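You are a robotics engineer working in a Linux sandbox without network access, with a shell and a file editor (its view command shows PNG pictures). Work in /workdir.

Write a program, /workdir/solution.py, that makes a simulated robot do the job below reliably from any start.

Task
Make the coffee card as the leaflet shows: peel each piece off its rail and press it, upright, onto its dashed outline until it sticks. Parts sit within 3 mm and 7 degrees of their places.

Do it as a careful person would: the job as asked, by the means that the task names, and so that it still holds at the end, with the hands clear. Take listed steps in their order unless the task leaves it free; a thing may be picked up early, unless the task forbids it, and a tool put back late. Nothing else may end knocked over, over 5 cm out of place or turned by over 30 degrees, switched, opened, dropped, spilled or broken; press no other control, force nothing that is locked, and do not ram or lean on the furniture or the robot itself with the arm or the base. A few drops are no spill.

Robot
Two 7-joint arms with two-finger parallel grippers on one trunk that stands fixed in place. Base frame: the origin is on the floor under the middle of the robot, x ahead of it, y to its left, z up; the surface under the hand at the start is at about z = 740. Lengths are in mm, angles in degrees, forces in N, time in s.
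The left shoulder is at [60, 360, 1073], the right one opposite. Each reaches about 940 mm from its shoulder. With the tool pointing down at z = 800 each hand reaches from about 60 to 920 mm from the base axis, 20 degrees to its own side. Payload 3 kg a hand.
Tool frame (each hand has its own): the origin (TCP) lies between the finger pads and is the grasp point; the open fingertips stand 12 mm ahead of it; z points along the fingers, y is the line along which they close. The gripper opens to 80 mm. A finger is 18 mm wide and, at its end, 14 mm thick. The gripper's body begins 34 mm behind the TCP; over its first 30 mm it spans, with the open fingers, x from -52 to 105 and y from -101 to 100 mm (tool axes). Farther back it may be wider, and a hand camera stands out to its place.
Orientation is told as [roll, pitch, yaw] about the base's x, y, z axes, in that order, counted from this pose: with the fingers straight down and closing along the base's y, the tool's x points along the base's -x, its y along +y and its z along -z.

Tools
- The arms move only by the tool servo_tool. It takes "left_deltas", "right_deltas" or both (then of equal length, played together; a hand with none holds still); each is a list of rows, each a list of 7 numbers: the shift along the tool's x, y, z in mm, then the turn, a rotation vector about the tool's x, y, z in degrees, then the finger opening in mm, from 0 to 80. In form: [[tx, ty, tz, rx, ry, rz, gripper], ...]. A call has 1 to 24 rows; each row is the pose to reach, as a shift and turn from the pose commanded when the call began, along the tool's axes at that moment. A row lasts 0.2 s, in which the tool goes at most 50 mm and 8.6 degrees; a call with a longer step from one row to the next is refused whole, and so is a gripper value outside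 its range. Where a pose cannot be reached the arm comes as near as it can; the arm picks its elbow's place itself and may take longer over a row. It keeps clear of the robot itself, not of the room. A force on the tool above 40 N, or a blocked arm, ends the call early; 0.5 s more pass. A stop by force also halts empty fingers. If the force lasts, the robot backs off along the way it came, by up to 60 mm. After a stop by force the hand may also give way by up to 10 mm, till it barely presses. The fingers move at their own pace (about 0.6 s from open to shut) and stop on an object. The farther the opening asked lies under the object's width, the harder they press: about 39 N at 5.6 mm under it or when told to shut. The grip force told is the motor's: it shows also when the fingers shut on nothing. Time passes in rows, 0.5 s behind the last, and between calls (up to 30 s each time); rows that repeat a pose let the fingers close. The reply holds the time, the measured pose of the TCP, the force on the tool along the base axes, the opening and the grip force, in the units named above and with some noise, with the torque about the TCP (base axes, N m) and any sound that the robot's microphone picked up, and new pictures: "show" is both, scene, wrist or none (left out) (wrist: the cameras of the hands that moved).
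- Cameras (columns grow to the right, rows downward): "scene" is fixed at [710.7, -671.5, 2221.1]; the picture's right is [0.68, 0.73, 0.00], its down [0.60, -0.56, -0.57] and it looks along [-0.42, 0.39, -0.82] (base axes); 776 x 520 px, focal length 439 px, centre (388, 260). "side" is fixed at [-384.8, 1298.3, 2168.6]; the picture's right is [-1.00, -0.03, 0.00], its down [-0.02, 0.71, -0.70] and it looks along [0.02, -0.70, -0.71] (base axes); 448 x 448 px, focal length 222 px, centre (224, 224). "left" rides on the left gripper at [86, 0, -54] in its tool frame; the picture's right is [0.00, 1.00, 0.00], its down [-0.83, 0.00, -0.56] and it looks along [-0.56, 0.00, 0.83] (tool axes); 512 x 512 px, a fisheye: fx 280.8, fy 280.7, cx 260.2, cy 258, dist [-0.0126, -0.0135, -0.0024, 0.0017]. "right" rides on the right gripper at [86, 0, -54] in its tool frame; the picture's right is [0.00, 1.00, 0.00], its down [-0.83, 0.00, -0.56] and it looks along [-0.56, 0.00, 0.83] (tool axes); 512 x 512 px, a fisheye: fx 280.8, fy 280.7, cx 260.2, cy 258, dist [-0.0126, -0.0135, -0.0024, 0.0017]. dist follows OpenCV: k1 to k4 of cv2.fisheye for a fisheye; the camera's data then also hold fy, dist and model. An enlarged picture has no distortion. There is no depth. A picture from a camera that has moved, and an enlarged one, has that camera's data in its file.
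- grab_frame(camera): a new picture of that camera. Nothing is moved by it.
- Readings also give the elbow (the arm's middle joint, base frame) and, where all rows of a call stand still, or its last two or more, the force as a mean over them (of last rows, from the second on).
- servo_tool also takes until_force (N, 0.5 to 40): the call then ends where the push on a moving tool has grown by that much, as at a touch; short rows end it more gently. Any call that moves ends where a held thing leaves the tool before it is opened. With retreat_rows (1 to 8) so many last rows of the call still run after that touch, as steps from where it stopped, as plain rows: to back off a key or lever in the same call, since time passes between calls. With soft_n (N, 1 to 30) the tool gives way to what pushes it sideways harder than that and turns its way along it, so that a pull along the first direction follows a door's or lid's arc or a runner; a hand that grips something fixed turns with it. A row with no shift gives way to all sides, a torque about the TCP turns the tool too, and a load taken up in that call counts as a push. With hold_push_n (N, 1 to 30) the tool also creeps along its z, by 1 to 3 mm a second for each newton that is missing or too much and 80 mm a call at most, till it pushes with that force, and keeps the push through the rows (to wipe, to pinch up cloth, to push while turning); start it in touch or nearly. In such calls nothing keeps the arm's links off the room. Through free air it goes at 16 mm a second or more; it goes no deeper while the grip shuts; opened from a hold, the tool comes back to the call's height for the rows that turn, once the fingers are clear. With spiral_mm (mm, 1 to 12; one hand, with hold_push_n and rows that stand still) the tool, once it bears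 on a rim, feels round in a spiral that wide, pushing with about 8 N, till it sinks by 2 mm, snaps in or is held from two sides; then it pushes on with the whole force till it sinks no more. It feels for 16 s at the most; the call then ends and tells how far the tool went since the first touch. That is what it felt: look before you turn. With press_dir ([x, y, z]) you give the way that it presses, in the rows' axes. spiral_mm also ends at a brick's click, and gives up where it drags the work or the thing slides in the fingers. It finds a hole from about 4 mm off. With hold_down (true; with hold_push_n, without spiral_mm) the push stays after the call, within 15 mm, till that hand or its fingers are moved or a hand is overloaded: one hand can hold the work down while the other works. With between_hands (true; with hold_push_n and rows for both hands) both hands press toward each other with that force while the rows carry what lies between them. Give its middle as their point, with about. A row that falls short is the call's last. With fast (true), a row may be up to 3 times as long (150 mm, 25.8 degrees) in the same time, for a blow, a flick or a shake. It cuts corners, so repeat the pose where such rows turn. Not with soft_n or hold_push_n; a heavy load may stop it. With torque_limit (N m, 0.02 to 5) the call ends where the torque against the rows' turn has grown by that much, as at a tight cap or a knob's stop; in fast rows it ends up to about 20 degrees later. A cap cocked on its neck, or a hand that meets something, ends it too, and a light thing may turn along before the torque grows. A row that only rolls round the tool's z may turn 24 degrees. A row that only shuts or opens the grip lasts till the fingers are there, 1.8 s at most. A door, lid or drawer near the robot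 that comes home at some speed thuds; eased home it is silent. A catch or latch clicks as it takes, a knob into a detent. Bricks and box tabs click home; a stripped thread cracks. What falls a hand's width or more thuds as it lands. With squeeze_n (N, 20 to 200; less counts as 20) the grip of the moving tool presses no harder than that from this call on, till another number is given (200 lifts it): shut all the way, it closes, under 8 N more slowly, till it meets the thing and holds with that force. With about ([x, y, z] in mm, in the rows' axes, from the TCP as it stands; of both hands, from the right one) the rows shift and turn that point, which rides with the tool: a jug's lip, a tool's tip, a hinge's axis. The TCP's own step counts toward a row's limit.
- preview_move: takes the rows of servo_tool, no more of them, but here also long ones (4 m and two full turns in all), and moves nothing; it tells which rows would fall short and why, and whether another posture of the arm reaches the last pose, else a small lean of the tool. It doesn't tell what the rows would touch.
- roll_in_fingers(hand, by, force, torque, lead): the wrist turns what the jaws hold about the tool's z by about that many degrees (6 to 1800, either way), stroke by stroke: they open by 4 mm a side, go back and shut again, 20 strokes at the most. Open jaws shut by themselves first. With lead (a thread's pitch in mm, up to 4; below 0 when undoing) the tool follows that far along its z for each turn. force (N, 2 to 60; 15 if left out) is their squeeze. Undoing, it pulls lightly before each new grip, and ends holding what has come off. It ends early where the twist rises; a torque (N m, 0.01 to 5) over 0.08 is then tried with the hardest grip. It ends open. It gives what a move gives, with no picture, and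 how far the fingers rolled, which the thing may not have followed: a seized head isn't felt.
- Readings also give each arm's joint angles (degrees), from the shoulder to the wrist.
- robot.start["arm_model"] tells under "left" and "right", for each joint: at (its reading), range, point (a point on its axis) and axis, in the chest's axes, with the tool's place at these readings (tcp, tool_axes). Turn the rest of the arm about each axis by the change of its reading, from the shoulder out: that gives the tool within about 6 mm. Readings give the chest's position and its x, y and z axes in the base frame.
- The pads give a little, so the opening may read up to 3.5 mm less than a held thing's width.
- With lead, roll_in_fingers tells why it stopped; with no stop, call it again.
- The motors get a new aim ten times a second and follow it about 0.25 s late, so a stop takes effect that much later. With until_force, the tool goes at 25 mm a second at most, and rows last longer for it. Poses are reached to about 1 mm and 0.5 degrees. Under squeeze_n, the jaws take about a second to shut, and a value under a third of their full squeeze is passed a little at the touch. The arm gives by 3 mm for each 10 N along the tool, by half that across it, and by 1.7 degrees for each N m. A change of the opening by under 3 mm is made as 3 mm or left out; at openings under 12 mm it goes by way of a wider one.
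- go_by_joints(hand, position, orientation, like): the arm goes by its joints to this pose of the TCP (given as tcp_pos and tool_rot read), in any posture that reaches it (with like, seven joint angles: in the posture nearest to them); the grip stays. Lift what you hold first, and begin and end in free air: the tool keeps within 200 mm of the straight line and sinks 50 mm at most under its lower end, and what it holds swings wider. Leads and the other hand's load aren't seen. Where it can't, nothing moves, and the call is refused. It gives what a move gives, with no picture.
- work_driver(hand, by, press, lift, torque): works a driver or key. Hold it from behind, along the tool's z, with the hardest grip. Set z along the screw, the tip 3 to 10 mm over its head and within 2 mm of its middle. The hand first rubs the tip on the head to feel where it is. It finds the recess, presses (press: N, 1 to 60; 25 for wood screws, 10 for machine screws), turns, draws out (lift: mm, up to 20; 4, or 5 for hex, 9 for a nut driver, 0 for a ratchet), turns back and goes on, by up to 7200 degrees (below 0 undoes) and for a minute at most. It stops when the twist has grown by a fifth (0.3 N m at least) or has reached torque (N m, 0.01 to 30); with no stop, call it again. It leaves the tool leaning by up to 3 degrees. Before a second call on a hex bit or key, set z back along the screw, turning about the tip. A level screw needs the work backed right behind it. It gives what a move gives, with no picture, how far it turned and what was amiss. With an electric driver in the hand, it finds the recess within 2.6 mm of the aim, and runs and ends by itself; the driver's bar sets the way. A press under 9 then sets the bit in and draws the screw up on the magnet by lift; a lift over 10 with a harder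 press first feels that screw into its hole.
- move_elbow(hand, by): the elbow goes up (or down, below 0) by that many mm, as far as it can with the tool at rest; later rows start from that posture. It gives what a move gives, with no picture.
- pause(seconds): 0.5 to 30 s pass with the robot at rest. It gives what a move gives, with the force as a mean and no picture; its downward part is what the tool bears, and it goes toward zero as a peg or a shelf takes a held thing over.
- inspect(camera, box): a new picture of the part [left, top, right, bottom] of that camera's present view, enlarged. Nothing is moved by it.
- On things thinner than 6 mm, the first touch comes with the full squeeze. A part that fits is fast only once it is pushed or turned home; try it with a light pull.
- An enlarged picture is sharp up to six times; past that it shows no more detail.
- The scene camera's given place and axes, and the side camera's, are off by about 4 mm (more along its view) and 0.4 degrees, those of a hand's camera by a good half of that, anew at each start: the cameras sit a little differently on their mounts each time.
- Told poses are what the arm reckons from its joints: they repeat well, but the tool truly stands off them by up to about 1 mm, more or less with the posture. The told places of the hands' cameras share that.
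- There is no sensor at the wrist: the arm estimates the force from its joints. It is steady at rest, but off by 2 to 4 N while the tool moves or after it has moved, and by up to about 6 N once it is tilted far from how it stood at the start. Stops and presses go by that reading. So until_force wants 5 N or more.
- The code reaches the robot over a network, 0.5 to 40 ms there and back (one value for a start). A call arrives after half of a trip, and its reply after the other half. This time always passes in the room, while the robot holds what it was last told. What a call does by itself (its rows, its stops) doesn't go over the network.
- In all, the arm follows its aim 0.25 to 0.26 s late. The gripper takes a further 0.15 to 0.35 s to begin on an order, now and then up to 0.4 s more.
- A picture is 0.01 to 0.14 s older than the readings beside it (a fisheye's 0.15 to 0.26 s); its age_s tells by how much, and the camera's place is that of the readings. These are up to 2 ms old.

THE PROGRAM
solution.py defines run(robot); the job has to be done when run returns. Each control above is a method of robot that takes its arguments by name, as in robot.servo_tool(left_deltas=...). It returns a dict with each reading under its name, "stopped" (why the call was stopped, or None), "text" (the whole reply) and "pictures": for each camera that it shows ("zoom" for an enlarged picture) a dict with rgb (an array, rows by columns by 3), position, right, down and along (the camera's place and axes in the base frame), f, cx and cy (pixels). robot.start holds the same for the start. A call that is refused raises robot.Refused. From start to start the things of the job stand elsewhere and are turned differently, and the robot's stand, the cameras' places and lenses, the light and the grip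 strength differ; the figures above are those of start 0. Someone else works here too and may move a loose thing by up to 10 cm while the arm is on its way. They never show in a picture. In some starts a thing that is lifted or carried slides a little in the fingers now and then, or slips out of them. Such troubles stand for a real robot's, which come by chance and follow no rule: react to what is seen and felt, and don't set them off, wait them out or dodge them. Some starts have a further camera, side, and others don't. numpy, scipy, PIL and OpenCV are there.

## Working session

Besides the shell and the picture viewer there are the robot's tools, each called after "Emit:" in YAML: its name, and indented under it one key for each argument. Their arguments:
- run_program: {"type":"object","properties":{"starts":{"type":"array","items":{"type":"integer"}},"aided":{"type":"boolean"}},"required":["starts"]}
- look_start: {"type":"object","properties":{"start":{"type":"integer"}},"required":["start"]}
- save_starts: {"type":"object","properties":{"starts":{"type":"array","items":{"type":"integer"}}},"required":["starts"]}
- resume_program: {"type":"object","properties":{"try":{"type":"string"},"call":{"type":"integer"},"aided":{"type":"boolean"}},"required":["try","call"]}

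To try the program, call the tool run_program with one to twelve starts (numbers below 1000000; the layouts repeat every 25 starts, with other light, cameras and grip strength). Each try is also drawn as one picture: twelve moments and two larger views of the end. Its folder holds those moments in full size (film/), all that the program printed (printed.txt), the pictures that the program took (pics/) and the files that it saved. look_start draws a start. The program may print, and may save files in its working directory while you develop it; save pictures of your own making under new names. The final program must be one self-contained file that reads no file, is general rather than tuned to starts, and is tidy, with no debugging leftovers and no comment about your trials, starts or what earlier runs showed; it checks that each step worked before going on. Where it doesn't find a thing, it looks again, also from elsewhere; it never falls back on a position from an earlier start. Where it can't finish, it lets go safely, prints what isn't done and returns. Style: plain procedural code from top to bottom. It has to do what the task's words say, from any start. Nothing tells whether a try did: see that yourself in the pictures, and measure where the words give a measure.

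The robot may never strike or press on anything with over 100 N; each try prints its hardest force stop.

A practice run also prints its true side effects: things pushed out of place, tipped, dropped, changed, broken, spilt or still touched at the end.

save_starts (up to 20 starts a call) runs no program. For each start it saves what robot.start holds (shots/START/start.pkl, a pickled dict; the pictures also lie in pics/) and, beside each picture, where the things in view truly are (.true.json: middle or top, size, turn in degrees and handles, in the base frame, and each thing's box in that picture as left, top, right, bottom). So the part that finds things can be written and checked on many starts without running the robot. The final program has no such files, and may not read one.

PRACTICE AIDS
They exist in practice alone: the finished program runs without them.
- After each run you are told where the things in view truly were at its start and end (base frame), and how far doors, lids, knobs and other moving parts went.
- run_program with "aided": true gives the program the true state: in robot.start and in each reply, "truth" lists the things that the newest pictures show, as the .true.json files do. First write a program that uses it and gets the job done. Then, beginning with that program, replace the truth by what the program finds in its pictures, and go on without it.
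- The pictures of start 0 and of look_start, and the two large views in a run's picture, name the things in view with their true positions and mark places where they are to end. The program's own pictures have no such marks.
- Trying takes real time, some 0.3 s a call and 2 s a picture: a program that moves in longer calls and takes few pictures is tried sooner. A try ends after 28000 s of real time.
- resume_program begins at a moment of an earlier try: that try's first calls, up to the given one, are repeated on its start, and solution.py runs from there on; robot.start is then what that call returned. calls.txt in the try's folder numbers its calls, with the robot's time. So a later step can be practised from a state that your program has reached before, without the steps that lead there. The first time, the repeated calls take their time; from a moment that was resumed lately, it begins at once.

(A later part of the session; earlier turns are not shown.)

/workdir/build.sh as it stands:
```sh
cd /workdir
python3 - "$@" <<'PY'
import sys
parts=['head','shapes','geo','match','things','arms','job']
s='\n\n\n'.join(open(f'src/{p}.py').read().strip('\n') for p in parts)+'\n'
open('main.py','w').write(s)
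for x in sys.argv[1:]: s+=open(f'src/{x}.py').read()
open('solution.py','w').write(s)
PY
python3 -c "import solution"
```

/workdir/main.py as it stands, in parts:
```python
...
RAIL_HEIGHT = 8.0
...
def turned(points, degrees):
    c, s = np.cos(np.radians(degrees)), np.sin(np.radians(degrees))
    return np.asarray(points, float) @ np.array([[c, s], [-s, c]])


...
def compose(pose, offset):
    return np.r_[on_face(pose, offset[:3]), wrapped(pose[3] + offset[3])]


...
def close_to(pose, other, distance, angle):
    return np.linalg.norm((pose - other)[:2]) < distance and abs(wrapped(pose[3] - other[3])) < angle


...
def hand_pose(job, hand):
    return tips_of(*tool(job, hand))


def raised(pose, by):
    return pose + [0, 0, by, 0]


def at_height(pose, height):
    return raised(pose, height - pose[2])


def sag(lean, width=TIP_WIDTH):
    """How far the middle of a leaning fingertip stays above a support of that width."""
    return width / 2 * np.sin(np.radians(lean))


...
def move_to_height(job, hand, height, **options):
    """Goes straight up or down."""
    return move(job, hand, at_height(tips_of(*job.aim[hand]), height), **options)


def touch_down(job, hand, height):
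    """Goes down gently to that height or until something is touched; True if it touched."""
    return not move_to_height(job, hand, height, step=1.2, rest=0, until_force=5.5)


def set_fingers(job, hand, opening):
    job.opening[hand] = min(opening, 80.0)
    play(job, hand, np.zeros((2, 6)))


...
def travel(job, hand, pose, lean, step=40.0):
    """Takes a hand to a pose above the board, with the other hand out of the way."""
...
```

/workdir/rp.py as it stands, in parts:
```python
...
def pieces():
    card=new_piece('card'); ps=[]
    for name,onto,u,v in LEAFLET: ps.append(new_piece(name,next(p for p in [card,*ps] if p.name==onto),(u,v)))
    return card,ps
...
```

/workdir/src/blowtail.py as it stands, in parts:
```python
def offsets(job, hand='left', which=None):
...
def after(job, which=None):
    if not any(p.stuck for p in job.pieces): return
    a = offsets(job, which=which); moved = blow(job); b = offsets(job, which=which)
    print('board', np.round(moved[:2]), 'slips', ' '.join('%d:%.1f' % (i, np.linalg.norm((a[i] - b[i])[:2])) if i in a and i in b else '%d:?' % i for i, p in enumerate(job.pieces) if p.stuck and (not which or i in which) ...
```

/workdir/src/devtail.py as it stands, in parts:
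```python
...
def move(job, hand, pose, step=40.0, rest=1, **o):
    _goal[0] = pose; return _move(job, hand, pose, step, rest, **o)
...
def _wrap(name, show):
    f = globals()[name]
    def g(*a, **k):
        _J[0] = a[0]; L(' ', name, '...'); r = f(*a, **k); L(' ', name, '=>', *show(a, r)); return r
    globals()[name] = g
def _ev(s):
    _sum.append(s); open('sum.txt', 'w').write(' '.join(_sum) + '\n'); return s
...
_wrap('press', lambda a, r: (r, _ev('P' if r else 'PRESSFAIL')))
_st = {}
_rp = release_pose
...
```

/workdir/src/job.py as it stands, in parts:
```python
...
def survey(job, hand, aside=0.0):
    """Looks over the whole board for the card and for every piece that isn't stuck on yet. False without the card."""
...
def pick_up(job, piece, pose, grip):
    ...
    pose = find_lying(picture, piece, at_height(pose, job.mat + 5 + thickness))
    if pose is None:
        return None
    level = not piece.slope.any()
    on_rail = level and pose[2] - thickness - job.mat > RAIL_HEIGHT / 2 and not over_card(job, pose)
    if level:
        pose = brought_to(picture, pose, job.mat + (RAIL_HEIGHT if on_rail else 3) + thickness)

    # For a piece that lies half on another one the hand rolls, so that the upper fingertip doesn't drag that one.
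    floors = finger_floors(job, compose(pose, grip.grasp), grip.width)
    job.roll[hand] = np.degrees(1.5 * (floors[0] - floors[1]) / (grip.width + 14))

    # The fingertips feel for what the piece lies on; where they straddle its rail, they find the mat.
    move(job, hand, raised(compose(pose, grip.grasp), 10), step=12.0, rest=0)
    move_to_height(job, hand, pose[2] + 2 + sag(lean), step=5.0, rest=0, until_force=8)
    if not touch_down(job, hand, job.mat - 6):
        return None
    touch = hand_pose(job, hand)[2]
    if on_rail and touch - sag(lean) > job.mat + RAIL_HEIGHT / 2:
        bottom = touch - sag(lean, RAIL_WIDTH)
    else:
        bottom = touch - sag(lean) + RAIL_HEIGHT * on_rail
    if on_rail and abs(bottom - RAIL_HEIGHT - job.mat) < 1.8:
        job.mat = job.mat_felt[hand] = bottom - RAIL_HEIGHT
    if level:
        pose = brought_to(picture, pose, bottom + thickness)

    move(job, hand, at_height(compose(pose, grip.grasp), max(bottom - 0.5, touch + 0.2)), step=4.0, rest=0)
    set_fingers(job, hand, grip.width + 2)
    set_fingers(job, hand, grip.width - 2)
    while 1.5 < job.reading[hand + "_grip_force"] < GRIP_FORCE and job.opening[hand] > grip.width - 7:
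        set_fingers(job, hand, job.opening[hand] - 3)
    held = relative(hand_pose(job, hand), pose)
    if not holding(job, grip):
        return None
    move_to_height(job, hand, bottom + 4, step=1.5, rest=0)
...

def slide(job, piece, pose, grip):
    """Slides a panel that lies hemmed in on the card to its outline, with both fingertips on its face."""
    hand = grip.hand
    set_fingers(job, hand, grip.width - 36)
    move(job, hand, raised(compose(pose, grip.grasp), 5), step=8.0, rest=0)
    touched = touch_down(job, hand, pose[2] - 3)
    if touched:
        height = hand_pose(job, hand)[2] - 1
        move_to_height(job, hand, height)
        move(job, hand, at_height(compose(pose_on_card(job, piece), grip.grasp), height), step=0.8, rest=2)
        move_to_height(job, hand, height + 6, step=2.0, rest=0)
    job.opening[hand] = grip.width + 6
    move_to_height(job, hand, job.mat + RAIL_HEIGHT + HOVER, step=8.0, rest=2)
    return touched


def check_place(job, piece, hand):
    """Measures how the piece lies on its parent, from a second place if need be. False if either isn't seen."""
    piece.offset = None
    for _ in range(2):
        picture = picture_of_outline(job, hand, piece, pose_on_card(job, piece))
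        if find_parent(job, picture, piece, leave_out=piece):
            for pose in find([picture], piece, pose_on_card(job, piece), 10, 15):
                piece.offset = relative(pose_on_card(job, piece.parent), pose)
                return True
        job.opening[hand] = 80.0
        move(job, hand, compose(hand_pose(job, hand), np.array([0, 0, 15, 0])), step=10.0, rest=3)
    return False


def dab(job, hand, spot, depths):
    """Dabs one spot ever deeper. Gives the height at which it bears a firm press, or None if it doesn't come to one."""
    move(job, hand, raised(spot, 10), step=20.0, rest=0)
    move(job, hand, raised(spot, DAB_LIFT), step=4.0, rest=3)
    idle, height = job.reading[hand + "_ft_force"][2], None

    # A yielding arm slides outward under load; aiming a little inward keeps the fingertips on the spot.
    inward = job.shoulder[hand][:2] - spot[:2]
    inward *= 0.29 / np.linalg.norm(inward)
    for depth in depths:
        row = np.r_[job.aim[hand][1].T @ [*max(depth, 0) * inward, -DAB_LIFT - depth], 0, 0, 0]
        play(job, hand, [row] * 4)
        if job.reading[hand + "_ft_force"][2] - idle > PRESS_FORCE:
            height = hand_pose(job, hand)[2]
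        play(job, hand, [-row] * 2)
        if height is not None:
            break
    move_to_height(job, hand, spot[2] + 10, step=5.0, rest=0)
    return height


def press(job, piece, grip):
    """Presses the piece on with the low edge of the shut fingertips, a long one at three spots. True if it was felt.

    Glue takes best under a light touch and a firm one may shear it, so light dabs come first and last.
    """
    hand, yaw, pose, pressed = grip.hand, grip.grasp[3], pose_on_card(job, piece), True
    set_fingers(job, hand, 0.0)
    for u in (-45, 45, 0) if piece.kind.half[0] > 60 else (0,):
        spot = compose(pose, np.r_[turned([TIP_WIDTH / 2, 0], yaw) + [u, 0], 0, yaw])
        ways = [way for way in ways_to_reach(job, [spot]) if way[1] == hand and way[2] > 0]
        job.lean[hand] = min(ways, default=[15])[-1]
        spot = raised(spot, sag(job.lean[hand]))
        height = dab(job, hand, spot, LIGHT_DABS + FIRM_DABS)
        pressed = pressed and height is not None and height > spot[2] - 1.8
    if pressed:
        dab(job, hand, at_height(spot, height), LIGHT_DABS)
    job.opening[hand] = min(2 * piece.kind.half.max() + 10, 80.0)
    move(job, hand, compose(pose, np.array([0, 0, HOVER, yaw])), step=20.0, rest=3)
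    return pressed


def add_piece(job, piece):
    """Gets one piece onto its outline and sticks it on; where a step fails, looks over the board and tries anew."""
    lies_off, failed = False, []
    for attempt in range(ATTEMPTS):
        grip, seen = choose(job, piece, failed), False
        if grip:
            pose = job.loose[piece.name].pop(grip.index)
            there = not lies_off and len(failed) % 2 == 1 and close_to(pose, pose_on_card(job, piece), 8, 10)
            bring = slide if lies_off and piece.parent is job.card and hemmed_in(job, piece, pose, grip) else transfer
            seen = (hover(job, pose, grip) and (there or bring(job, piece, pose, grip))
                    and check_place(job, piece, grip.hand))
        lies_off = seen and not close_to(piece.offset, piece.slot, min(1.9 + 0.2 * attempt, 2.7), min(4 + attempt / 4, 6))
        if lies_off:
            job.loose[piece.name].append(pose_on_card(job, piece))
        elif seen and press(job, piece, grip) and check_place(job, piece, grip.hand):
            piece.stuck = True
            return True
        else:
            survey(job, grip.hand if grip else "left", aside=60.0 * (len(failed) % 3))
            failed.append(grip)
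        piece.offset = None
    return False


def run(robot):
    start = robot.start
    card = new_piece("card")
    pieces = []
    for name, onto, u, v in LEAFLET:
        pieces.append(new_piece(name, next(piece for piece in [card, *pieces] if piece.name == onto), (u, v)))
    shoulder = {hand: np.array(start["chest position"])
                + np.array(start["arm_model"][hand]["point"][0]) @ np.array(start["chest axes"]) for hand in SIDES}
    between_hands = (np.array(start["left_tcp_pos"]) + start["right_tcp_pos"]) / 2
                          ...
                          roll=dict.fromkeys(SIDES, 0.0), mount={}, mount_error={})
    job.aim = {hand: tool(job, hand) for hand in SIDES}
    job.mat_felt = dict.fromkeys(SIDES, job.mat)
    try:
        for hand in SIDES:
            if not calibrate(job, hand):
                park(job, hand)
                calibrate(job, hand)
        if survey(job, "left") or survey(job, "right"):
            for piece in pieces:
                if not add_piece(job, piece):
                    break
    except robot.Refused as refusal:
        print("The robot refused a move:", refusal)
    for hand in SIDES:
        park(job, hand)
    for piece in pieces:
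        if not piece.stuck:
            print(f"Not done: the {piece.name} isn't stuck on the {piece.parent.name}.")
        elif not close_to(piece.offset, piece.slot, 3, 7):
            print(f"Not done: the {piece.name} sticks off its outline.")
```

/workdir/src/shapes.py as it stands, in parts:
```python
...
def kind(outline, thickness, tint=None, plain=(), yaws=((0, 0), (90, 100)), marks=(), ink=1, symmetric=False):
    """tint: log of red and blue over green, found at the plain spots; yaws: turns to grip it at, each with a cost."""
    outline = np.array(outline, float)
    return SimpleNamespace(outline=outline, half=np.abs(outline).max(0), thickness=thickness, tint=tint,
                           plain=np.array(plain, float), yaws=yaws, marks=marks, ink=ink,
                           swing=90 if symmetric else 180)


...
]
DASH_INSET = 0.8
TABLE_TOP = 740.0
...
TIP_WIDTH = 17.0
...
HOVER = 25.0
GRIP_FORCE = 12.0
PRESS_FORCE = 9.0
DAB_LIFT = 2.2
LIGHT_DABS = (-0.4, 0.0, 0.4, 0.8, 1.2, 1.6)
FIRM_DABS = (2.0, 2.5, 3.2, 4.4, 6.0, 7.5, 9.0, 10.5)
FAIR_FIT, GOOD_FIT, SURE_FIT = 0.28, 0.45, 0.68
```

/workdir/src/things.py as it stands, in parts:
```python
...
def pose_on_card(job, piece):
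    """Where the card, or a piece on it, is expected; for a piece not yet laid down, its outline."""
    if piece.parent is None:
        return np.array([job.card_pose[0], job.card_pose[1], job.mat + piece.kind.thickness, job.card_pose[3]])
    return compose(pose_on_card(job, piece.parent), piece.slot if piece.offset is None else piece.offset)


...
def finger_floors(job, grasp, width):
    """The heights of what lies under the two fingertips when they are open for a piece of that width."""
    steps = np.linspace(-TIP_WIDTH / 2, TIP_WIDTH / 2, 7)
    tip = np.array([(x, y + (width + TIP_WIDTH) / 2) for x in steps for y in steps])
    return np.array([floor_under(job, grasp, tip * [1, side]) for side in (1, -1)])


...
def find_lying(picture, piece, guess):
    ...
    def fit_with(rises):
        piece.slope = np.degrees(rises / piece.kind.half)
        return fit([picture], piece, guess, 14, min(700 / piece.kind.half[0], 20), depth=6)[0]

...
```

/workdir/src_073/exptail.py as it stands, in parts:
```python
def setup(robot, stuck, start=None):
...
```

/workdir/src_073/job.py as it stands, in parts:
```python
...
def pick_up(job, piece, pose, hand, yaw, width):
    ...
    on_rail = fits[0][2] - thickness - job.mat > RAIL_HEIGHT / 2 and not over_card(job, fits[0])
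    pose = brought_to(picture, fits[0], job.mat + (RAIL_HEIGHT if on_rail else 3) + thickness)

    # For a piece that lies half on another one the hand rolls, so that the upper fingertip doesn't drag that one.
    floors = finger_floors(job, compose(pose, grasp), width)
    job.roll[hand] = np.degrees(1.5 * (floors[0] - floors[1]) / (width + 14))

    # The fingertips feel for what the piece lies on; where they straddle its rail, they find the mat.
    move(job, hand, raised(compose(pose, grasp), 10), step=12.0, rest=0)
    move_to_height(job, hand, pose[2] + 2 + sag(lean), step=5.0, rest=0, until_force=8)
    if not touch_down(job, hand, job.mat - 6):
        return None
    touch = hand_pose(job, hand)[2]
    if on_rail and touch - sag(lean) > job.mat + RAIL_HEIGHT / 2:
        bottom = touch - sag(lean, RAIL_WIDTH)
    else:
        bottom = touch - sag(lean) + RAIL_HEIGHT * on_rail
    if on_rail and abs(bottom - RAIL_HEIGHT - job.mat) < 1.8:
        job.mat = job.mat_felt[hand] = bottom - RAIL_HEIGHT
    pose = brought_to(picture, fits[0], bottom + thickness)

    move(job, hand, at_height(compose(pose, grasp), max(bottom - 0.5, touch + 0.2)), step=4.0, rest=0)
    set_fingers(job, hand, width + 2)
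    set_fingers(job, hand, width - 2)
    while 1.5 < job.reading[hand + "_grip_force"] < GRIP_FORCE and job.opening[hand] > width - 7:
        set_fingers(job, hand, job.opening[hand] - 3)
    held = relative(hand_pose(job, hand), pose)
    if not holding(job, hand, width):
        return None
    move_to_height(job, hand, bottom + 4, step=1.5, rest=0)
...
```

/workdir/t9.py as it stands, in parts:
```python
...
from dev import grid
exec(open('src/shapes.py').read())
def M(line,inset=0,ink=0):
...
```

```bash
cd /workdir && python3 - <<'EOF'
def sub(f,a,b,n=1):
    s=open(f).read(); assert s.count(a)>=1,(f,a); assert n==0 or s.count(a)==n,(f,a,s.count(a)); open(f,'w').write(s.replace(a,b))
def between(f,a,b,new):
    s=open(f).read(); i=s.index(a); j=s.index(b,i); open(f,'w').write(s[:i]+new+s[j:])
sub('src/things.py','piece.slope = np.degrees(rises / piece.kind.half)','piece.slope = np.degrees(rises / piece.kind.half.clip(14)).clip(-40, 40)')
f='src/shapes.py'
sub(f,'DASH_INSET = 0.8','''# Where a fingertip still fits on the pieces that carry others, the uppermost first.
BARE_SPOTS = {"red cup": (10, 0), "teal cup": (10, 0), "yellow cup": (10, 0), "tan panel": (-25, -14),
              "white panel": (-5, -25)}
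DASH_INSET = 0.8''')
sub(f,'PRESS_FORCE = 9.0','LIGHT_FORCE, FIRM_FORCE = 3.5, 9.0')
f='src/job.py'
sub(f,'''    # For a piece that lies half on another one the hand rolls, so that the upper fingertip doesn't drag that one.
    floors = finger_floors(job, compose(pose, grip.grasp), grip.width)
''','''    # A leaning piece is taken downhill, clear of what it leans on. For one that lies half on a stuck piece the hand
    # rolls, so that the upper fingertip doesn't drag that one.
    uphill = turned(piece.slope, -grip.grasp[3])[0]
    grasp = compose(grip.grasp, np.array([np.clip(-uphill / 3, -7, 7), 0, 0, 0]))
    floors = finger_floors(job, compose(pose, grasp), grip.width)
''')
sub(f,'move(job, hand, raised(compose(pose, grip.grasp), 10), step=12.0, rest=0)','move(job, hand, raised(compose(pose, grasp), 10), step=12.0, rest=0)')
sub(f,'at_height(compose(pose, grip.grasp), max(bottom','at_height(compose(pose, grasp), max(bottom')
sub(f,'''def dab(job, hand, spot, depths):
    """Dabs one spot ever deeper. Gives the height at which it bears a firm press, or None if it doesn't come to one."""''','''def dab(job, hand, spot, depths, force=FIRM_FORCE):
    """Dabs one spot ever deeper. Gives the height at which it bears that force, or None if it doesn't come to it."""''')
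sub(f,'- idle > PRESS_FORCE','- idle > force')
sub(f,'''def run(robot):''','''def firm_up(job, piece, hand):
    """Dabs a bare spot of a piece once more, as pressing others onto it can work it loose. True if it was felt."""
    job.opening[hand], offset = 80.0, piece.offset
    if not (travel(job, hand, raised(pose_on_card(job, piece), HOVER), 10.0) and check_place(job, piece, hand)):
        piece.offset = offset
        return False
    u, v = BARE_SPOTS[piece.name]
    spot = compose(pose_on_card(job, piece), np.array([u + TIP_WIDTH / 2, v, sag(job.lean[hand]), 0]))
    set_fingers(job, hand, 0.0)
    height = dab(job, hand, spot, LIGHT_DABS + FIRM_DABS[:4], LIGHT_FORCE)
    return height is not None and abs(height - spot[2]) < 1.8


def make_card(job):
    """Sticks on the pieces in the leaflet's order and firms them up, as far as it gets."""
    if not (survey(job, "left") or survey(job, "right")):
        print("The card wasn't found.")
        return
    for piece in job.pieces:
        if not add_piece(job, piece):
            return
    for piece in reversed(job.pieces):
        if piece.children and not (firm_up(job, piece, "left") or survey(job, "left") and firm_up(job, piece, "left")):
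            print(f"Not done: the {piece.name} didn't get its last press.")


def run(robot):''')
sub(f,'''        if survey(job, "left") or survey(job, "right"):
            for piece in pieces:
                if not add_piece(job, piece):
                    break
''','''        make_card(job)
''')
sub('src/shapes.py','that carry others, the uppermost first.','that carry others.')
sub('src/devtail.py',"_st = {}","_wrap('firm_up', lambda a, r: (r, _ev('F' if r else 'FIRMFAIL')))\n_st = {}")
EOF
cat > src/exp4.py <<'EOF'


def run(robot):
    job = setup(robot, 13)
    offsets(job, which=[10, 11, 12])
    for piece in reversed(job.pieces):
        if piece.children: firm_up(job, piece, 'left')
    after(job)
EOF
sh build.sh devtail blowtail setup exp4; awk '$2>1640 && $2<1680' runs/074_start38/calls.txt | head -0; grep -n "press => " runs/074_start38/log.txt | tail -1; grep "check_place =>" runs/074_start38/log.txt | awk '$1>1640' | head -2;  awk '$2>1655 && $2<1668' runs/074_start38/calls.txt
```

```text
1748:1659.6   press => True P
1659.6   check_place => True 0.5,0.2,0.3
1667.4   check_place => True -1.3,0.7,-0.2
1266 1656.4 s servo_tool
1267 1657.3 s servo_tool
1268 1658.2 s servo_tool
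1269 1659.6 s servo_tool
1270 1659.6 s inspect
1271 1663.7 s servo_tool
1272 1667.4 s servo_tool
1273 1667.5 s inspect
```

Emit:
resume_program:
  try: "074_start38"
  call: 1270

```text
start 38: the program ran to its end; ended at 1905 s after 201 calls; force stops 0; side effects: none; picture: runs/079_start38/film.png
truly, at the start (base frame, mm): tan ribbed panel middle [680.0, 285.0, 760.0], turned -90.0 degrees; white lower panel middle [585.0, 285.0, 760.0], turned -90.0 degrees; red cup cutout middle [595.0, -165.0, 761.0], turned -90.0 degrees; steam cutout middle [680.0, -166.0, 761.0], turned -90.0 degrees; small heart cutout middle [760.0, -165.0, 761.0], turned -90.0 degrees; teal cup cutout middle [595.0, -220.0, 761.0], turned -90.0 degrees; steam cutout middle [680.0, -221.0, 761.0], turned -90.0 degrees; small heart cutout middle [760.0, -220.0, 761.0], turned -90.0 degrees; yellow cup cutout middle [595.0, -110.0, 761.0], turned -90.0 degrees; steam cutout middle [680.0, -111.0, 761.0], turned -90.0 degrees; small heart cutout middle [760.0, -110.0, 761.0], turned -90.0 degrees; oval coffee label middle [770.0, 330.0, 761.0], turned -90.0 degrees; pink greeting banner middle [770.0, 240.0, 761.0], turned -90.0 degrees; large brown card middle [680.0, 60.0, 751.0], turned -90.0 degrees; green project board middle [680.0, 60.0, 749.0], turned -90.0 degrees
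truly, at the end (base frame, mm): tan ribbed panel middle [707.0, 27.0, 753.0], turned -88.0 degrees; white lower panel middle [648.0, 28.0, 753.0], turned -90.0 degrees; red cup cutout middle [654.0, 93.0, 755.0], turned -90.0 degrees; steam cutout middle [698.0, 0.0, 755.0], turned -89.0 degrees; small heart cutout middle [652.0, 3.0, 758.0], turned -91.0 degrees; teal cup cutout middle [653.0, 0.0, 755.0], turned -90.0 degrees; steam cutout middle [699.0, -37.0, 755.0], turned -88.0 degrees; small heart cutout middle [652.0, -35.0, 758.0], turned -89.0 degrees; yellow cup cutout middle [652.0, -37.0, 755.0], turned -90.0 degrees; steam cutout middle [696.0, 92.0, 755.0], turned -89.0 degrees; small heart cutout middle [653.0, 95.0, 758.0], turned -90.0 degrees; oval coffee label middle [653.0, 46.0, 755.0], turned -90.0 degrees; pink greeting banner middle [717.0, 46.0, 755.0], turned -89.0 degrees; large brown card middle [678.0, 27.0, 751.0], turned -90.0 degrees; green project board middle [678.0, 27.0, 749.0], turned -90.0 degrees; coffee card leaflet middle [967.0, 128.0, 873.0], turned -91.0 degrees
board [  1. -34.] slips 0:0.3 1:0.3 2:0.1 3:0.1 4:0.6 5:0.0 6:0.4 7:0.1 8:0.1 9:0.2 10:0.0 11:0.0 12:0.0
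```

```bash
cd /workdir && cat runs/079_start38/sum.txt; awk '/firm_up \.\.\./{c=1} /BLOW/{exit} c' runs/079_start38/log.txt | grep -v "fit " | sed 's/err \[[^]]*\]//; s/   */ /g' | grep " l 4 .*gap 0.0\|firm_up =>" | cut -c1-90
```

```text
S -0.1,0.2,0.0 -0.9,-0.2,-0.9 0.4,0.2,0.9 0.9,0.1,0.1 F 0.3,-0.0,0.5 F -0.1,-0.5,0.0 F 1.3,-2.3,2.1 F -1.2,-0.1,-0.1 F -0.2,-0.2,0.0 1.3,-2.5,2.0 0.0,-0.6,-0.1 0.3,-0.3,0.2 0.7,0.2,-0.1 0.5,-0.1,-0.4 0.5,-0.0,0.5 1.2,0.7,-1.0 0.1,-0.1,-1.6 0.1,-0.5,-0.3 -0.1,0.2,0.1 -0.9,-0.2,-0.8 0.4,0.2,1.1 S -0.3,-0.5,0.0 1.3,-2.8,2.0 -0.0,-0.7,0.0 0.3,-0.3,0.0 0.2,0.4,-0.2 0.5,-0.1,-0.5 0.2,0.1,0.4 1.1,0.8,-1.2 0.2,-0.1,-1.7 0.2,-0.7,-0.4 -0.1,0.2,0.0 -0.9,-0.1,-0.9 0.4,0.2,0.9
1696.6 l 4 [653.8, 110.0, 758.7, -90.6] F [1.2, 3.6, 0.7] gap 0.0 19.8 
1698.9 l 4 [654.0, 110.2, 758.6, -90.6] F [2.3, 1.2, 2.0] gap 0.0 20.1 
1701.2 l 4 [654.2, 110.1, 758.3, -90.6] F [1.1, 4.1, 3.2] gap 0.0 20.4 
1703.4 l 4 [654.0, 110.1, 758.1, -90.6] F [-0.7, 3.5, 0.9] gap 0.0 20.2 
1705.7 l 4 [653.9, 110.1, 758.0, -90.6] F [-0.6, 1.3, 1.4] gap 0.0 20.5 
1707.9 l 4 [654.1, 109.9, 758.1, -90.6] F [1.3, 1.6, 4.4] gap 0.0 20.5 
1710.2 l 4 [654.2, 110.1, 758.0, -90.6] F [-1.4, 3.0, 5.8] gap 0.0 20.2 
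1712.1 firm_up => True F
1721.7 l 4 [653.3, 16.6, 759.0, -90.2] F [0.7, 1.5, 1.7] gap 0.0 20.3 
1724.0 l 4 [653.1, 16.6, 758.5, -90.2] F [-0.3, 1.6, 1.8] gap 0.0 21.1 
1726.2 l 4 [653.1, 17.0, 758.1, -90.2] F [0.5, 1.7, 1.6] gap 0.0 21.3 
1728.5 l 4 [653.2, 16.9, 758.3, -90.2] F [2.2, 1.9, 1.8] gap 0.0 20.8 
1730.8 l 4 [653.2, 17.1, 758.1, -90.2] F [-0.2, 1.9, 1.4] gap 0.0 20.3 
1733.0 l 4 [653.2, 17.2, 757.9, -90.1] F [1.1, 2.5, 3.5] gap 0.0 20.1 
1734.9 firm_up => True F
1743.7 l 4 [651.9, -20.4, 759.0, -90.7] F [2.2, 2.7, 1.7] gap 0.0 19.9 
1745.9 l 4 [652.1, -20.6, 758.4, -90.7] F [1.6, 2.7, 0.6] gap 0.0 20.4 
1748.2 l 4 [652.0, -20.3, 758.0, -90.7] F [0.5, 1.9, 2.9] gap 0.0 20.3 
1750.5 l 4 [652.3, -20.3, 758.0, -90.7] F [0.1, 2.7, 1.3] gap 0.0 20.2 
1752.7 l 4 [652.0, -20.2, 758.1, -90.7] F [0.1, 1.3, 3.4] gap 0.0 20.2 
1755.0 l 4 [652.1, -19.9, 757.9, -90.7] F [0.5, 2.9, 3.3] gap 0.0 20.3 
1757.2 l 4 [651.8, -20.1, 757.8, -90.7] F [-1.2, 2.8, 4.7] gap 0.0 20.1 
1759.1 firm_up => True F
1769.4 l 4 [692.2, 78.2, 755.9, -88.5] F [1.7, 3.6, 1.9] gap 0.0 20.0 
1771.7 l 4 [692.5, 78.3, 755.6, -88.5] F [1.0, 2.9, 1.3] gap 0.0 20.4 
1773.9 l 4 [692.5, 78.5, 755.2, -88.5] F [-1.4, 0.5, 2.3] gap 0.0 20.1 
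1776.2 l 4 [692.4, 78.5, 755.2, -88.5] F [-0.9, 2.6, 0.6] gap 0.0 19.8 
1778.5 l 4 [692.2, 78.7, 755.3, -88.5] F [1.4, 3.6, 2.4] gap 0.0 20.2 
1780.7 l 4 [692.1, 78.5, 755.2, -88.5] F [0.6, 1.3, 5.1] gap 0.0 20.0 
1783.0 l 4 [691.9, 78.6, 755.1, -88.5] F [-0.9, 2.5, 3.1] gap 0.0 20.2 
1785.3 l 4 [691.9, 78.4, 755.0, -88.5] F [-1.6, 2.6, 4.8] gap 0.0 20.6 
1787.5 l 4 [691.9, 78.7, 755.0, -88.6] F [0.8, 0.5, 6.0] gap 0.0 21.0 
1789.4 firm_up => True F
1799.7 l 4 [622.1, 60.5, 755.9, -90.9] F [2.2, 1.4, 1.4] gap 0.0 20.5 
1802.0 l 4 [622.4, 60.5, 755.9, -90.9] F [-0.6, 2.1, 0.8] gap 0.0 20.7 
1804.3 l 4 [622.3, 60.4, 755.2, -90.9] F [0.7, 1.2, 1.3] gap 0.0 20.7 
1806.5 l 4 [622.2, 60.6, 755.2, -90.9] F [1.4, 2.6, 1.3] gap 0.0 20.8 
1808.8 l 4 [622.1, 60.4, 755.2, -90.9] F [-0.6, 3.2, 1.3] gap 0.0 20.3 
1811.0 l 4 [622.1, 60.7, 755.0, -90.9] F [0.3, 2.4, 2.5] gap 0.0 20.7 
1813.3 l 4 [622.1, 60.7, 755.0, -90.8] F [-1.5, 3.0, 2.5] gap 0.0 20.1 
1815.6 l 4 [622.3, 60.9, 755.0, -90.8] F [-1.2, 2.2, 5.0] gap 0.0 20.1 
1817.8 l 4 [622.1, 61.1, 754.9, -90.8] F [-1.8, 1.8, 6.8] gap 0.0 20.8 
1819.7 firm_up => True F
1863.0 l 4 [677.0, 367.1, 743.7, -90.0] F [0.6, 2.4, 1.7] gap 0.0 20.3 
```

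```bash
cd /workdir && python3 - <<'EOF'
def sub(f,a,b,n=1):
    s=open(f).read(); assert s.count(a)>=1,(f,a); assert n==0 or s.count(a)==n,(f,a,s.count(a)); open(f,'w').write(s.replace(a,b))
f='src/shapes.py'
sub(f,'LIGHT_FORCE, FIRM_FORCE = 3.5, 9.0','LIGHT_FORCE, FIRM_FORCE = 4.0, 9.0')
sub(f,'''LIGHT_DABS = (-0.4, 0.0, 0.4, 0.8, 1.2, 1.6)
FIRM_DABS = (2.0, 2.5, 3.2, 4.4, 6.0, 7.5, 9.0, 10.5)''','''RISING_DABS = (-0.4, 0.0, 0.4, 0.8, 1.2, 1.6, 2.0, 2.5, 3.2, 4.4, 6.0, 7.5, 9.0, 10.5)
FADING_DABS = (1.6, 1.2, 0.8, 0.4, 0.0)''')
f='src/job.py'
sub(f,'"""Dabs one spot ever deeper. Gives the height at which it bears that force, or None if it doesn\'t come to it."""','"""Dabs one spot to these depths until it bears that force. Gives its height then, or None."""')
sub(f,'dab(job, hand, spot, LIGHT_DABS + FIRM_DABS)','dab(job, hand, spot, RISING_DABS)')
sub(f,'dab(job, hand, at_height(spot, height), LIGHT_DABS)','dab(job, hand, at_height(spot, height), FADING_DABS)')
sub(f,'''    height = dab(job, hand, spot, LIGHT_DABS + FIRM_DABS[:4], LIGHT_FORCE)
    return height is not None and abs(height - spot[2]) < 1.8
''','''    height = dab(job, hand, spot, RISING_DABS, LIGHT_FORCE)
    if height is None or abs(height - spot[2]) > 1.8:
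        return False
    dab(job, hand, at_height(spot, height), FADING_DABS)
    return True
''')
sub(f,'''        lies_off = seen and not close_to(piece.offset, piece.slot, min(1.9 + 0.2 * attempt, 2.7), min(4 + attempt / 4, 6))
''','''        lies_off = seen and not well_placed(piece, attempt)
''')
sub(f,'''def dab(job''','''def well_placed(piece, attempt):
    """Whether it lies well within its tolerance, a long piece the straighter; later attempts are allowed more of it."""
    angle = min(100 / piece.kind.half[0], 4) + attempt / 4
    return close_to(piece.offset, piece.slot, min(1.9 + attempt / 5, 2.7), min(angle, 6))


def dab(job''')
EOF
cat > src/exp3.py <<'EOF'


_rp2 = release_pose
OFF = [np.array([3.0, 2.0, 0, 1.5])]
def release_pose(job, piece, held, hand):
    r = _rp2(job, piece, held, hand)
    return compose(r, OFF[0]) if 'SLIDE' not in _sum else r


def run(robot):
    job = setup(robot, 1)
    print(add_piece(job, job.pieces[1]), ' '.join(_sum))
    after(job)
EOF
sh build.sh devtail blowtail setup exp3
```

```text
(no output)
```

Emit:
resume_program:
  try: "068_start36"
  call: 142

```text
start 36: the program ran to its end; ended at 632 s after 257 calls; force stops 0; side effects: none; picture: runs/080_start36/film.png
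truly, at the start (base frame, mm): tan ribbed panel middle [680.0, 235.0, 760.0], turned -90.0 degrees; white lower panel middle [585.0, 235.0, 760.0], turned -90.0 degrees; red cup cutout middle [595.0, -215.0, 761.0], turned -90.0 degrees; steam cutout middle [680.0, -216.0, 761.0], turned -90.0 degrees; small heart cutout middle [760.0, -215.0, 761.0], turned -90.0 degrees; teal cup cutout middle [595.0, -270.0, 761.0], turned -90.0 degrees; steam cutout middle [680.0, -271.0, 761.0], turned -90.0 degrees; small heart cutout middle [760.0, -270.0, 761.0], turned -90.0 degrees; yellow cup cutout middle [595.0, -160.0, 761.0], turned -90.0 degrees; steam cutout middle [680.0, -161.0, 761.0], turned -90.0 degrees; small heart cutout middle [760.0, -160.0, 761.0], turned -90.0 degrees; oval coffee label middle [770.0, 280.0, 761.0], turned -90.0 degrees; pink greeting banner middle [770.0, 190.0, 761.0], turned -90.0 degrees; large brown card middle [680.0, 10.0, 751.0], turned -90.0 degrees; green project board middle [680.0, 10.0, 749.0], turned -90.0 degrees; coffee card leaflet middle [953.0, 36.0, 873.0], turned -88.0 degrees
truly, at the end (base frame, mm): tan ribbed panel middle [708.0, -27.0, 753.0], turned -88.0 degrees; white lower panel middle [647.0, -26.0, 753.0], turned -90.0 degrees; red cup cutout middle [595.0, -252.0, 761.0], turned -90.0 degrees; steam cutout middle [679.0, -252.0, 761.0], turned -90.0 degrees; small heart cutout middle [759.0, -251.0, 761.0], turned -90.0 degrees; teal cup cutout middle [595.0, -307.0, 761.0], turned -90.0 degrees; steam cutout middle [680.0, -307.0, 761.0], turned -90.0 degrees; small heart cutout middle [760.0, -306.0, 761.0], turned -90.0 degrees; yellow cup cutout middle [594.0, -197.0, 761.0], turned -90.0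 degrees; steam cutout middle [679.0, -197.0, 761.0], turned -90.0 degrees; small heart cutout middle [759.0, -196.0, 761.0], turned -90.0 degrees; oval coffee label middle [766.0, 244.0, 761.0], turned -90.0 degrees; pink greeting banner middle [767.0, 154.0, 761.0], turned -90.0 degrees; large brown card middle [678.0, -26.0, 751.0], turned -90.0 degrees; green project board middle [678.0, -27.0, 749.0], turned -90.0 degrees; coffee card leaflet middle [953.0, 36.0, 873.0], turned -88.0 degrees
True S 
tan panel l/0/0 slope(-0,-4)@9 3.4,2.1,1.7 
tan panel l/0/0 SLIDE 3.5,2.2,1.6 
tan panel l/0/0 SLIDE S 
tan panel l/0/0 3.4,2.1,1.7 
tan panel l/0/0 SLIDE 2.5,2.1,1.6 
tan panel l/0/0 SLIDE 2.5,2.1,1.6 
tan panel l/0/0 SLIDE S 
tan panel l/0/0- PICKFAIL S 
tan panel r/-180/0+ 2.5,1.3,2.1 
tan panel r/-180/0+ SLIDE 2.4,1.3,2.1 
tan panel r/-180/0+ SLIDE 1.1,0.4,1.8 P 1.1,0.3,1.8
board [ -1. -37.] slips 0:0.1 1:0.1
```

```bash
cd /workdir && awk '/slide \.\.\./{c=1} /press \.\.\./{exit} c' runs/080_start36/log.txt | grep -v "fit " | sed 's/err \[[^]]*\]//; s/   */ /g' | cut -c1-130 | head -40
```

```text
 282.2 slide ...
 283.5 l 2 [710.4, 7.5, 784.5, -88.0] F [-0.4, -2.7, 0.7] gap 19.6 0.0 
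 284.8 l 4 [710.7, 7.2, 759.5, -88.0] F [0.2, -2.1, 0.9] gap 19.6 0.0 
 286.9 l 7 [710.5, 7.4, 753.6, -88.0] F [0.7, -0.8, 2.8] gap 19.6 0.0 stopped in row 7 (left hand): TOUCH 
 287.8 l 2 [710.5, 7.4, 753.6, -88.0] F [0.6, -0.6, 5.1] gap 19.6 0.6 
 289.9 l 8 [708.7, 10.4, 753.9, -89.5] F [-1.3, -3.2, 3.1] gap 19.6 0.2 
 291.0 l 3 [708.5, 11.3, 757.9, -89.5] F [2.1, -3.0, -0.4] gap 19.6 0.1 
 292.7 l 6 [708.2, 11.0, 783.6, -89.5] F [0.7, 0.1, -0.6] gap 61.6 0.1 
 292.7 slide => True SLIDE
 292.7 check_place ...
 292.7 check_place => True 3.5,2.2,1.6
 292.7 choose ...
 292.7 choose => 
tan panel l/0/0
 295.4 l 4 [710.4, 7.4, 783.6, -88.0] F [-1.0, -2.6, 0.9] gap 61.6 0.0 
 295.4 slide ...
 296.7 l 2 [710.4, 7.4, 783.6, -88.0] F [-1.1, -2.5, 1.0] gap 20.0 0.0 
 298.0 l 4 [710.2, 7.1, 758.2, -88.1] F [-1.8, -1.4, -0.4] gap 20.0 0.0 
 299.9 l 7 [710.3, 7.1, 753.7, -88.0] F [-2.2, -0.2, 2.9] gap 20.0 0.0 
 301.8 l 7 [711.0, 7.0, 784.1, -88.0] F [0.1, -0.7, -0.9] gap 62.4 0.0 
 301.8 slide => False SLIDE
 301.8 survey ...
 305.3 l 15 [656.7, 7.9, 1061.0, 0.1] F [0.0, 0.7, 1.2] gap 62.4 0.0 
 305.3 survey => True S [677.01, 8.18, 751.0, -90.0] {'red cup': 1, 'teal cup': 1, 'tan panel': 1, 'steam': 3, 'oval': 1, 'heart':
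 305.3 choose ...
 305.3 choose => 
tan panel l/0/0
 323.6 l 15 [707.8, 6.4, 784.3, -87.8] F [0.6, -1.4, 1.7] gap 62.4 0.1 
 323.6 check_place ...
 323.6 check_place => True 3.4,2.1,1.7
 323.6 choose ...
 323.6 choose => 
tan panel l/0/0
 326.5 l 4 [710.7, 7.8, 784.3, -87.8] F [-0.1, -0.6, 0.7] gap 62.4 0.1 
 326.5 slide ...
 328.3 l 2 [711.1, 7.9, 784.2, -87.8] F [-0.6, -2.5, 0.8] gap 19.6 0.1 
 329.6 l 4 [710.6, 7.4, 758.7, -87.8] F [1.3, -0.9, 1.2] gap 19.6 0.1 
 331.9 l 7 [711.4, 7.5, 753.7, -87.8] F [0.6, -0.8, 1.3] gap 19.6 0.0 stopped in row 7 (left hand): TOUCH 
 332.8 l 2 [710.9, 7.8, 753.7, -87.8] F [0.6, 0.1, 3.9] gap 19.6 0.1 
 334.9 l 8 [708.9, 11.2, 753.8, -89.4] F [0.4, -2.8, 4.8] gap 19.6 0.1 
```

```bash
cd /workdir && python3 - <<'EOF'
def between(f,a,b,new):
    s=open(f).read(); i=s.index(a); j=s.index(b,i); open(f,'w').write(s[:i]+new+s[j:])
between('src/job.py','def slide','def check_place','''def slide(job, piece, pose, grip):
    """Drags a panel that lies hemmed in on the card toward its outline, by the face of the end that is farther off."""
    hand, ends = grip.hand, [np.array([u, 0, 0, grip.grasp[3]]) for u in (-55, 55)]
    spot, goal = max(((compose(pose, end), compose(pose_on_card(job, piece), end)) for end in ends),
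                     key=lambda way: np.linalg.norm(way[1][:2] - way[0][:2]))
    set_fingers(job, hand, 0.0)
    move(job, hand, raised(spot, 6), step=12.0, rest=1)
    touched = touch_down(job, hand, spot[2] - 6)
    if touched:
        height = hand_pose(job, hand)[2] - 3.5
        move_to_height(job, hand, height)
        move(job, hand, at_height(goal, height), step=0.8, rest=2)
        move_to_height(job, hand, height + 9, step=2.0, rest=0)
    job.opening[hand] = grip.width + 6
    move(job, hand, at_height(compose(pose, grip.grasp), job.mat + RAIL_HEIGHT + HOVER), step=12.0, rest=2)
    return touched


''')
EOF
sh build.sh devtail blowtail setup exp3
```

```text
(no output)
```

Emit:
resume_program:
  try: "068_start36"
  call: 142

```text
start 36: the program ran to its end; ended at 527 s after 193 calls; force stops 0; side effects: none; picture: runs/081_start36/film.png
truly, at the start (base frame, mm): tan ribbed panel middle [680.0, 235.0, 760.0], turned -90.0 degrees; white lower panel middle [585.0, 235.0, 760.0], turned -90.0 degrees; red cup cutout middle [595.0, -215.0, 761.0], turned -90.0 degrees; steam cutout middle [680.0, -216.0, 761.0], turned -90.0 degrees; small heart cutout middle [760.0, -215.0, 761.0], turned -90.0 degrees; teal cup cutout middle [595.0, -270.0, 761.0], turned -90.0 degrees; steam cutout middle [680.0, -271.0, 761.0], turned -90.0 degrees; small heart cutout middle [760.0, -270.0, 761.0], turned -90.0 degrees; yellow cup cutout middle [595.0, -160.0, 761.0], turned -90.0 degrees; steam cutout middle [680.0, -161.0, 761.0], turned -90.0 degrees; small heart cutout middle [760.0, -160.0, 761.0], turned -90.0 degrees; oval coffee label middle [770.0, 280.0, 761.0], turned -90.0 degrees; pink greeting banner middle [770.0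, 190.0, 761.0], turned -90.0 degrees; large brown card middle [680.0, 10.0, 751.0], turned -90.0 degrees; green project board middle [680.0, 10.0, 749.0], turned -90.0 degrees; coffee card leaflet middle [953.0, 36.0, 873.0], turned -88.0 degrees
truly, at the end (base frame, mm): tan ribbed panel middle [711.0, -29.0, 753.0], turned -88.0 degrees; white lower panel middle [648.0, -27.0, 753.0], turned -90.0 degrees; red cup cutout middle [596.0, -253.0, 761.0], turned -90.0 degrees; steam cutout middle [680.0, -254.0, 761.0], turned -90.0 degrees; small heart cutout middle [761.0, -253.0, 761.0], turned -90.0 degrees; teal cup cutout middle [596.0, -308.0, 761.0], turned -90.0 degrees; steam cutout middle [681.0, -309.0, 761.0], turned -90.0 degrees; small heart cutout middle [761.0, -308.0, 761.0], turned -90.0 degrees; yellow cup cutout middle [595.0, -198.0, 761.0], turned -90.0 degrees; steam cutout middle [680.0, -199.0, 761.0], turned -90.0 degrees; small heart cutout middle [760.0, -198.0, 761.0], turned -90.0 degrees; oval coffee label middle [768.0, 242.0, 761.0], turned -90.0 degrees; pink greeting banner middle [769.0, 152.0, 761.0], turned -90.0 degrees; large brown card middle [679.0, -27.0, 751.0], turned -90.0 degrees; green project board middle [680.0, -28.0, 749.0], turned -90.0 degrees; coffee card leaflet middle [953.0, 36.0, 873.0], turned -88.0 degrees
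False S 
tan panel l/0/0 2.6,1.9,1.3 
tan panel l/0/0 SLIDE 2.5,1.7,1.3 
tan panel l/0/0 SLIDE 2.5,1.7,1.3 
tan panel l/0/0 SLIDE 2.6,1.9,1.3 
tan panel l/0/0 SLIDE 2.5,1.8,1.3 
tan panel l/0/0 SLIDE 2.5,1.9,1.3 
tan panel l/0/0 SLIDE 2.6,1.7,1.3 
tan panel l/0/0 SLIDE 2.5,1.7,1.3 
tan panel l/0/0 SLIDE 2.6,1.9,1.3 
tan panel l/0/0 SLIDE 2.6,1.8,1.3 
tan panel l/0/0 SLIDE 2.5,1.8,1.3 
tan panel l/0/0 SLIDE 2.6,1.9,1.3 
tan panel l/0/0 SLIDE 2.6,1.6,1.3 
tan panel l/0/0 SLIDE 2.5,1.7,1.4 
tan panel l/0/0 SLIDE 2.6,1.9,1.3 
tan panel l/0/0 SLIDE 2.6,1.7,1.3
board [  0. -38.] slips 0:0.0
```

```bash
cd /workdir && awk '/slide \.\.\./{c=1} /press \.\.\./{exit} c' runs/081_start36/log.txt | grep -v "fit " | sed 's/err \[[^]]*\]//; s/   */ /g' | grep "gap 0.0\|check_place =>" | cut -c1-100 | head -24
```

```text
 258.1 l 2 [711.1, 8.4, 783.6, -88.5] F [0.1, -2.0, 0.9] gap 0.0 32.2 
 260.0 l 7 [712.2, -46.7, 759.8, -88.5] F [0.0, 0.7, 0.3] gap 0.0 32.1 
 262.2 l 10 [712.7, -47.3, 753.7, -88.4] F [1.9, -2.0, 2.3] gap 0.0 32.3 stopped in row 8 (left hand
 263.1 l 2 [712.9, -47.4, 753.6, -88.4] F [0.0, -0.9, 7.3] gap 0.0 32.1 
 265.2 l 8 [710.9, -45.9, 753.6, -89.7] F [2.9, -4.6, 5.2] gap 0.0 32.1 
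 266.7 l 5 [709.0, -44.4, 758.9, -89.7] F [-1.2, -1.0, -2.0] gap 0.0 32.3 
 268.6 check_place => True 2.5,1.7,1.3
 273.0 l 2 [710.8, 8.1, 783.5, -88.3] F [0.1, -1.6, 1.1] gap 0.0 32.4 
 274.7 l 6 [711.1, -46.3, 759.9, -88.4] F [-0.2, 0.4, -0.4] gap 0.0 32.5 
 277.2 l 10 [712.6, -46.4, 753.8, -88.3] F [0.4, 0.4, 1.4] gap 0.0 32.1 stopped in row 10 (left hand
 278.1 l 2 [712.8, -46.6, 753.7, -88.3] F [-1.1, 1.4, 6.4] gap 0.0 32.5 
 280.0 l 7 [710.9, -45.4, 753.5, -90.0] F [4.4, -3.9, 7.2] gap 0.0 32.8 
 281.5 l 5 [709.2, -43.3, 759.1, -89.9] F [0.7, -1.2, -0.1] gap 0.0 32.5 
 283.4 check_place => True 2.5,1.7,1.3
 287.9 l 2 [710.0, 8.7, 783.4, -88.6] F [1.3, -1.6, 2.2] gap 0.0 31.1 
 289.6 l 6 [711.8, -45.8, 759.7, -88.6] F [0.6, -0.2, 0.8] gap 0.0 31.3 
 292.0 l 10 [712.6, -46.9, 753.7, -88.6] F [1.7, -0.5, 1.6] gap 0.0 31.2 stopped in row 9 (left hand
 292.9 l 2 [712.7, -46.9, 753.6, -88.6] F [1.3, -0.7, 7.4] gap 0.0 31.4 
 295.0 l 8 [710.9, -45.6, 753.9, -89.7] F [4.6, -4.3, 5.4] gap 0.0 30.9 
 296.5 l 5 [709.5, -44.1, 759.3, -89.6] F [0.9, -0.8, 0.8] gap 0.0 31.0 
 298.4 check_place => True 2.6,1.9,1.3
 303.0 l 2 [710.1, 8.9, 783.7, -88.7] F [-1.5, -1.9, -0.8] gap 0.0 30.8 
 304.9 l 7 [711.3, -46.3, 759.7, -88.7] F [0.4, 0.8, 1.9] gap 0.0 30.4 
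 307.3 l 10 [712.4, -46.9, 753.8, -88.7] F [-1.6, 0.2, 1.0] gap 0.0 30.3 stopped in row 9 (left hand
```

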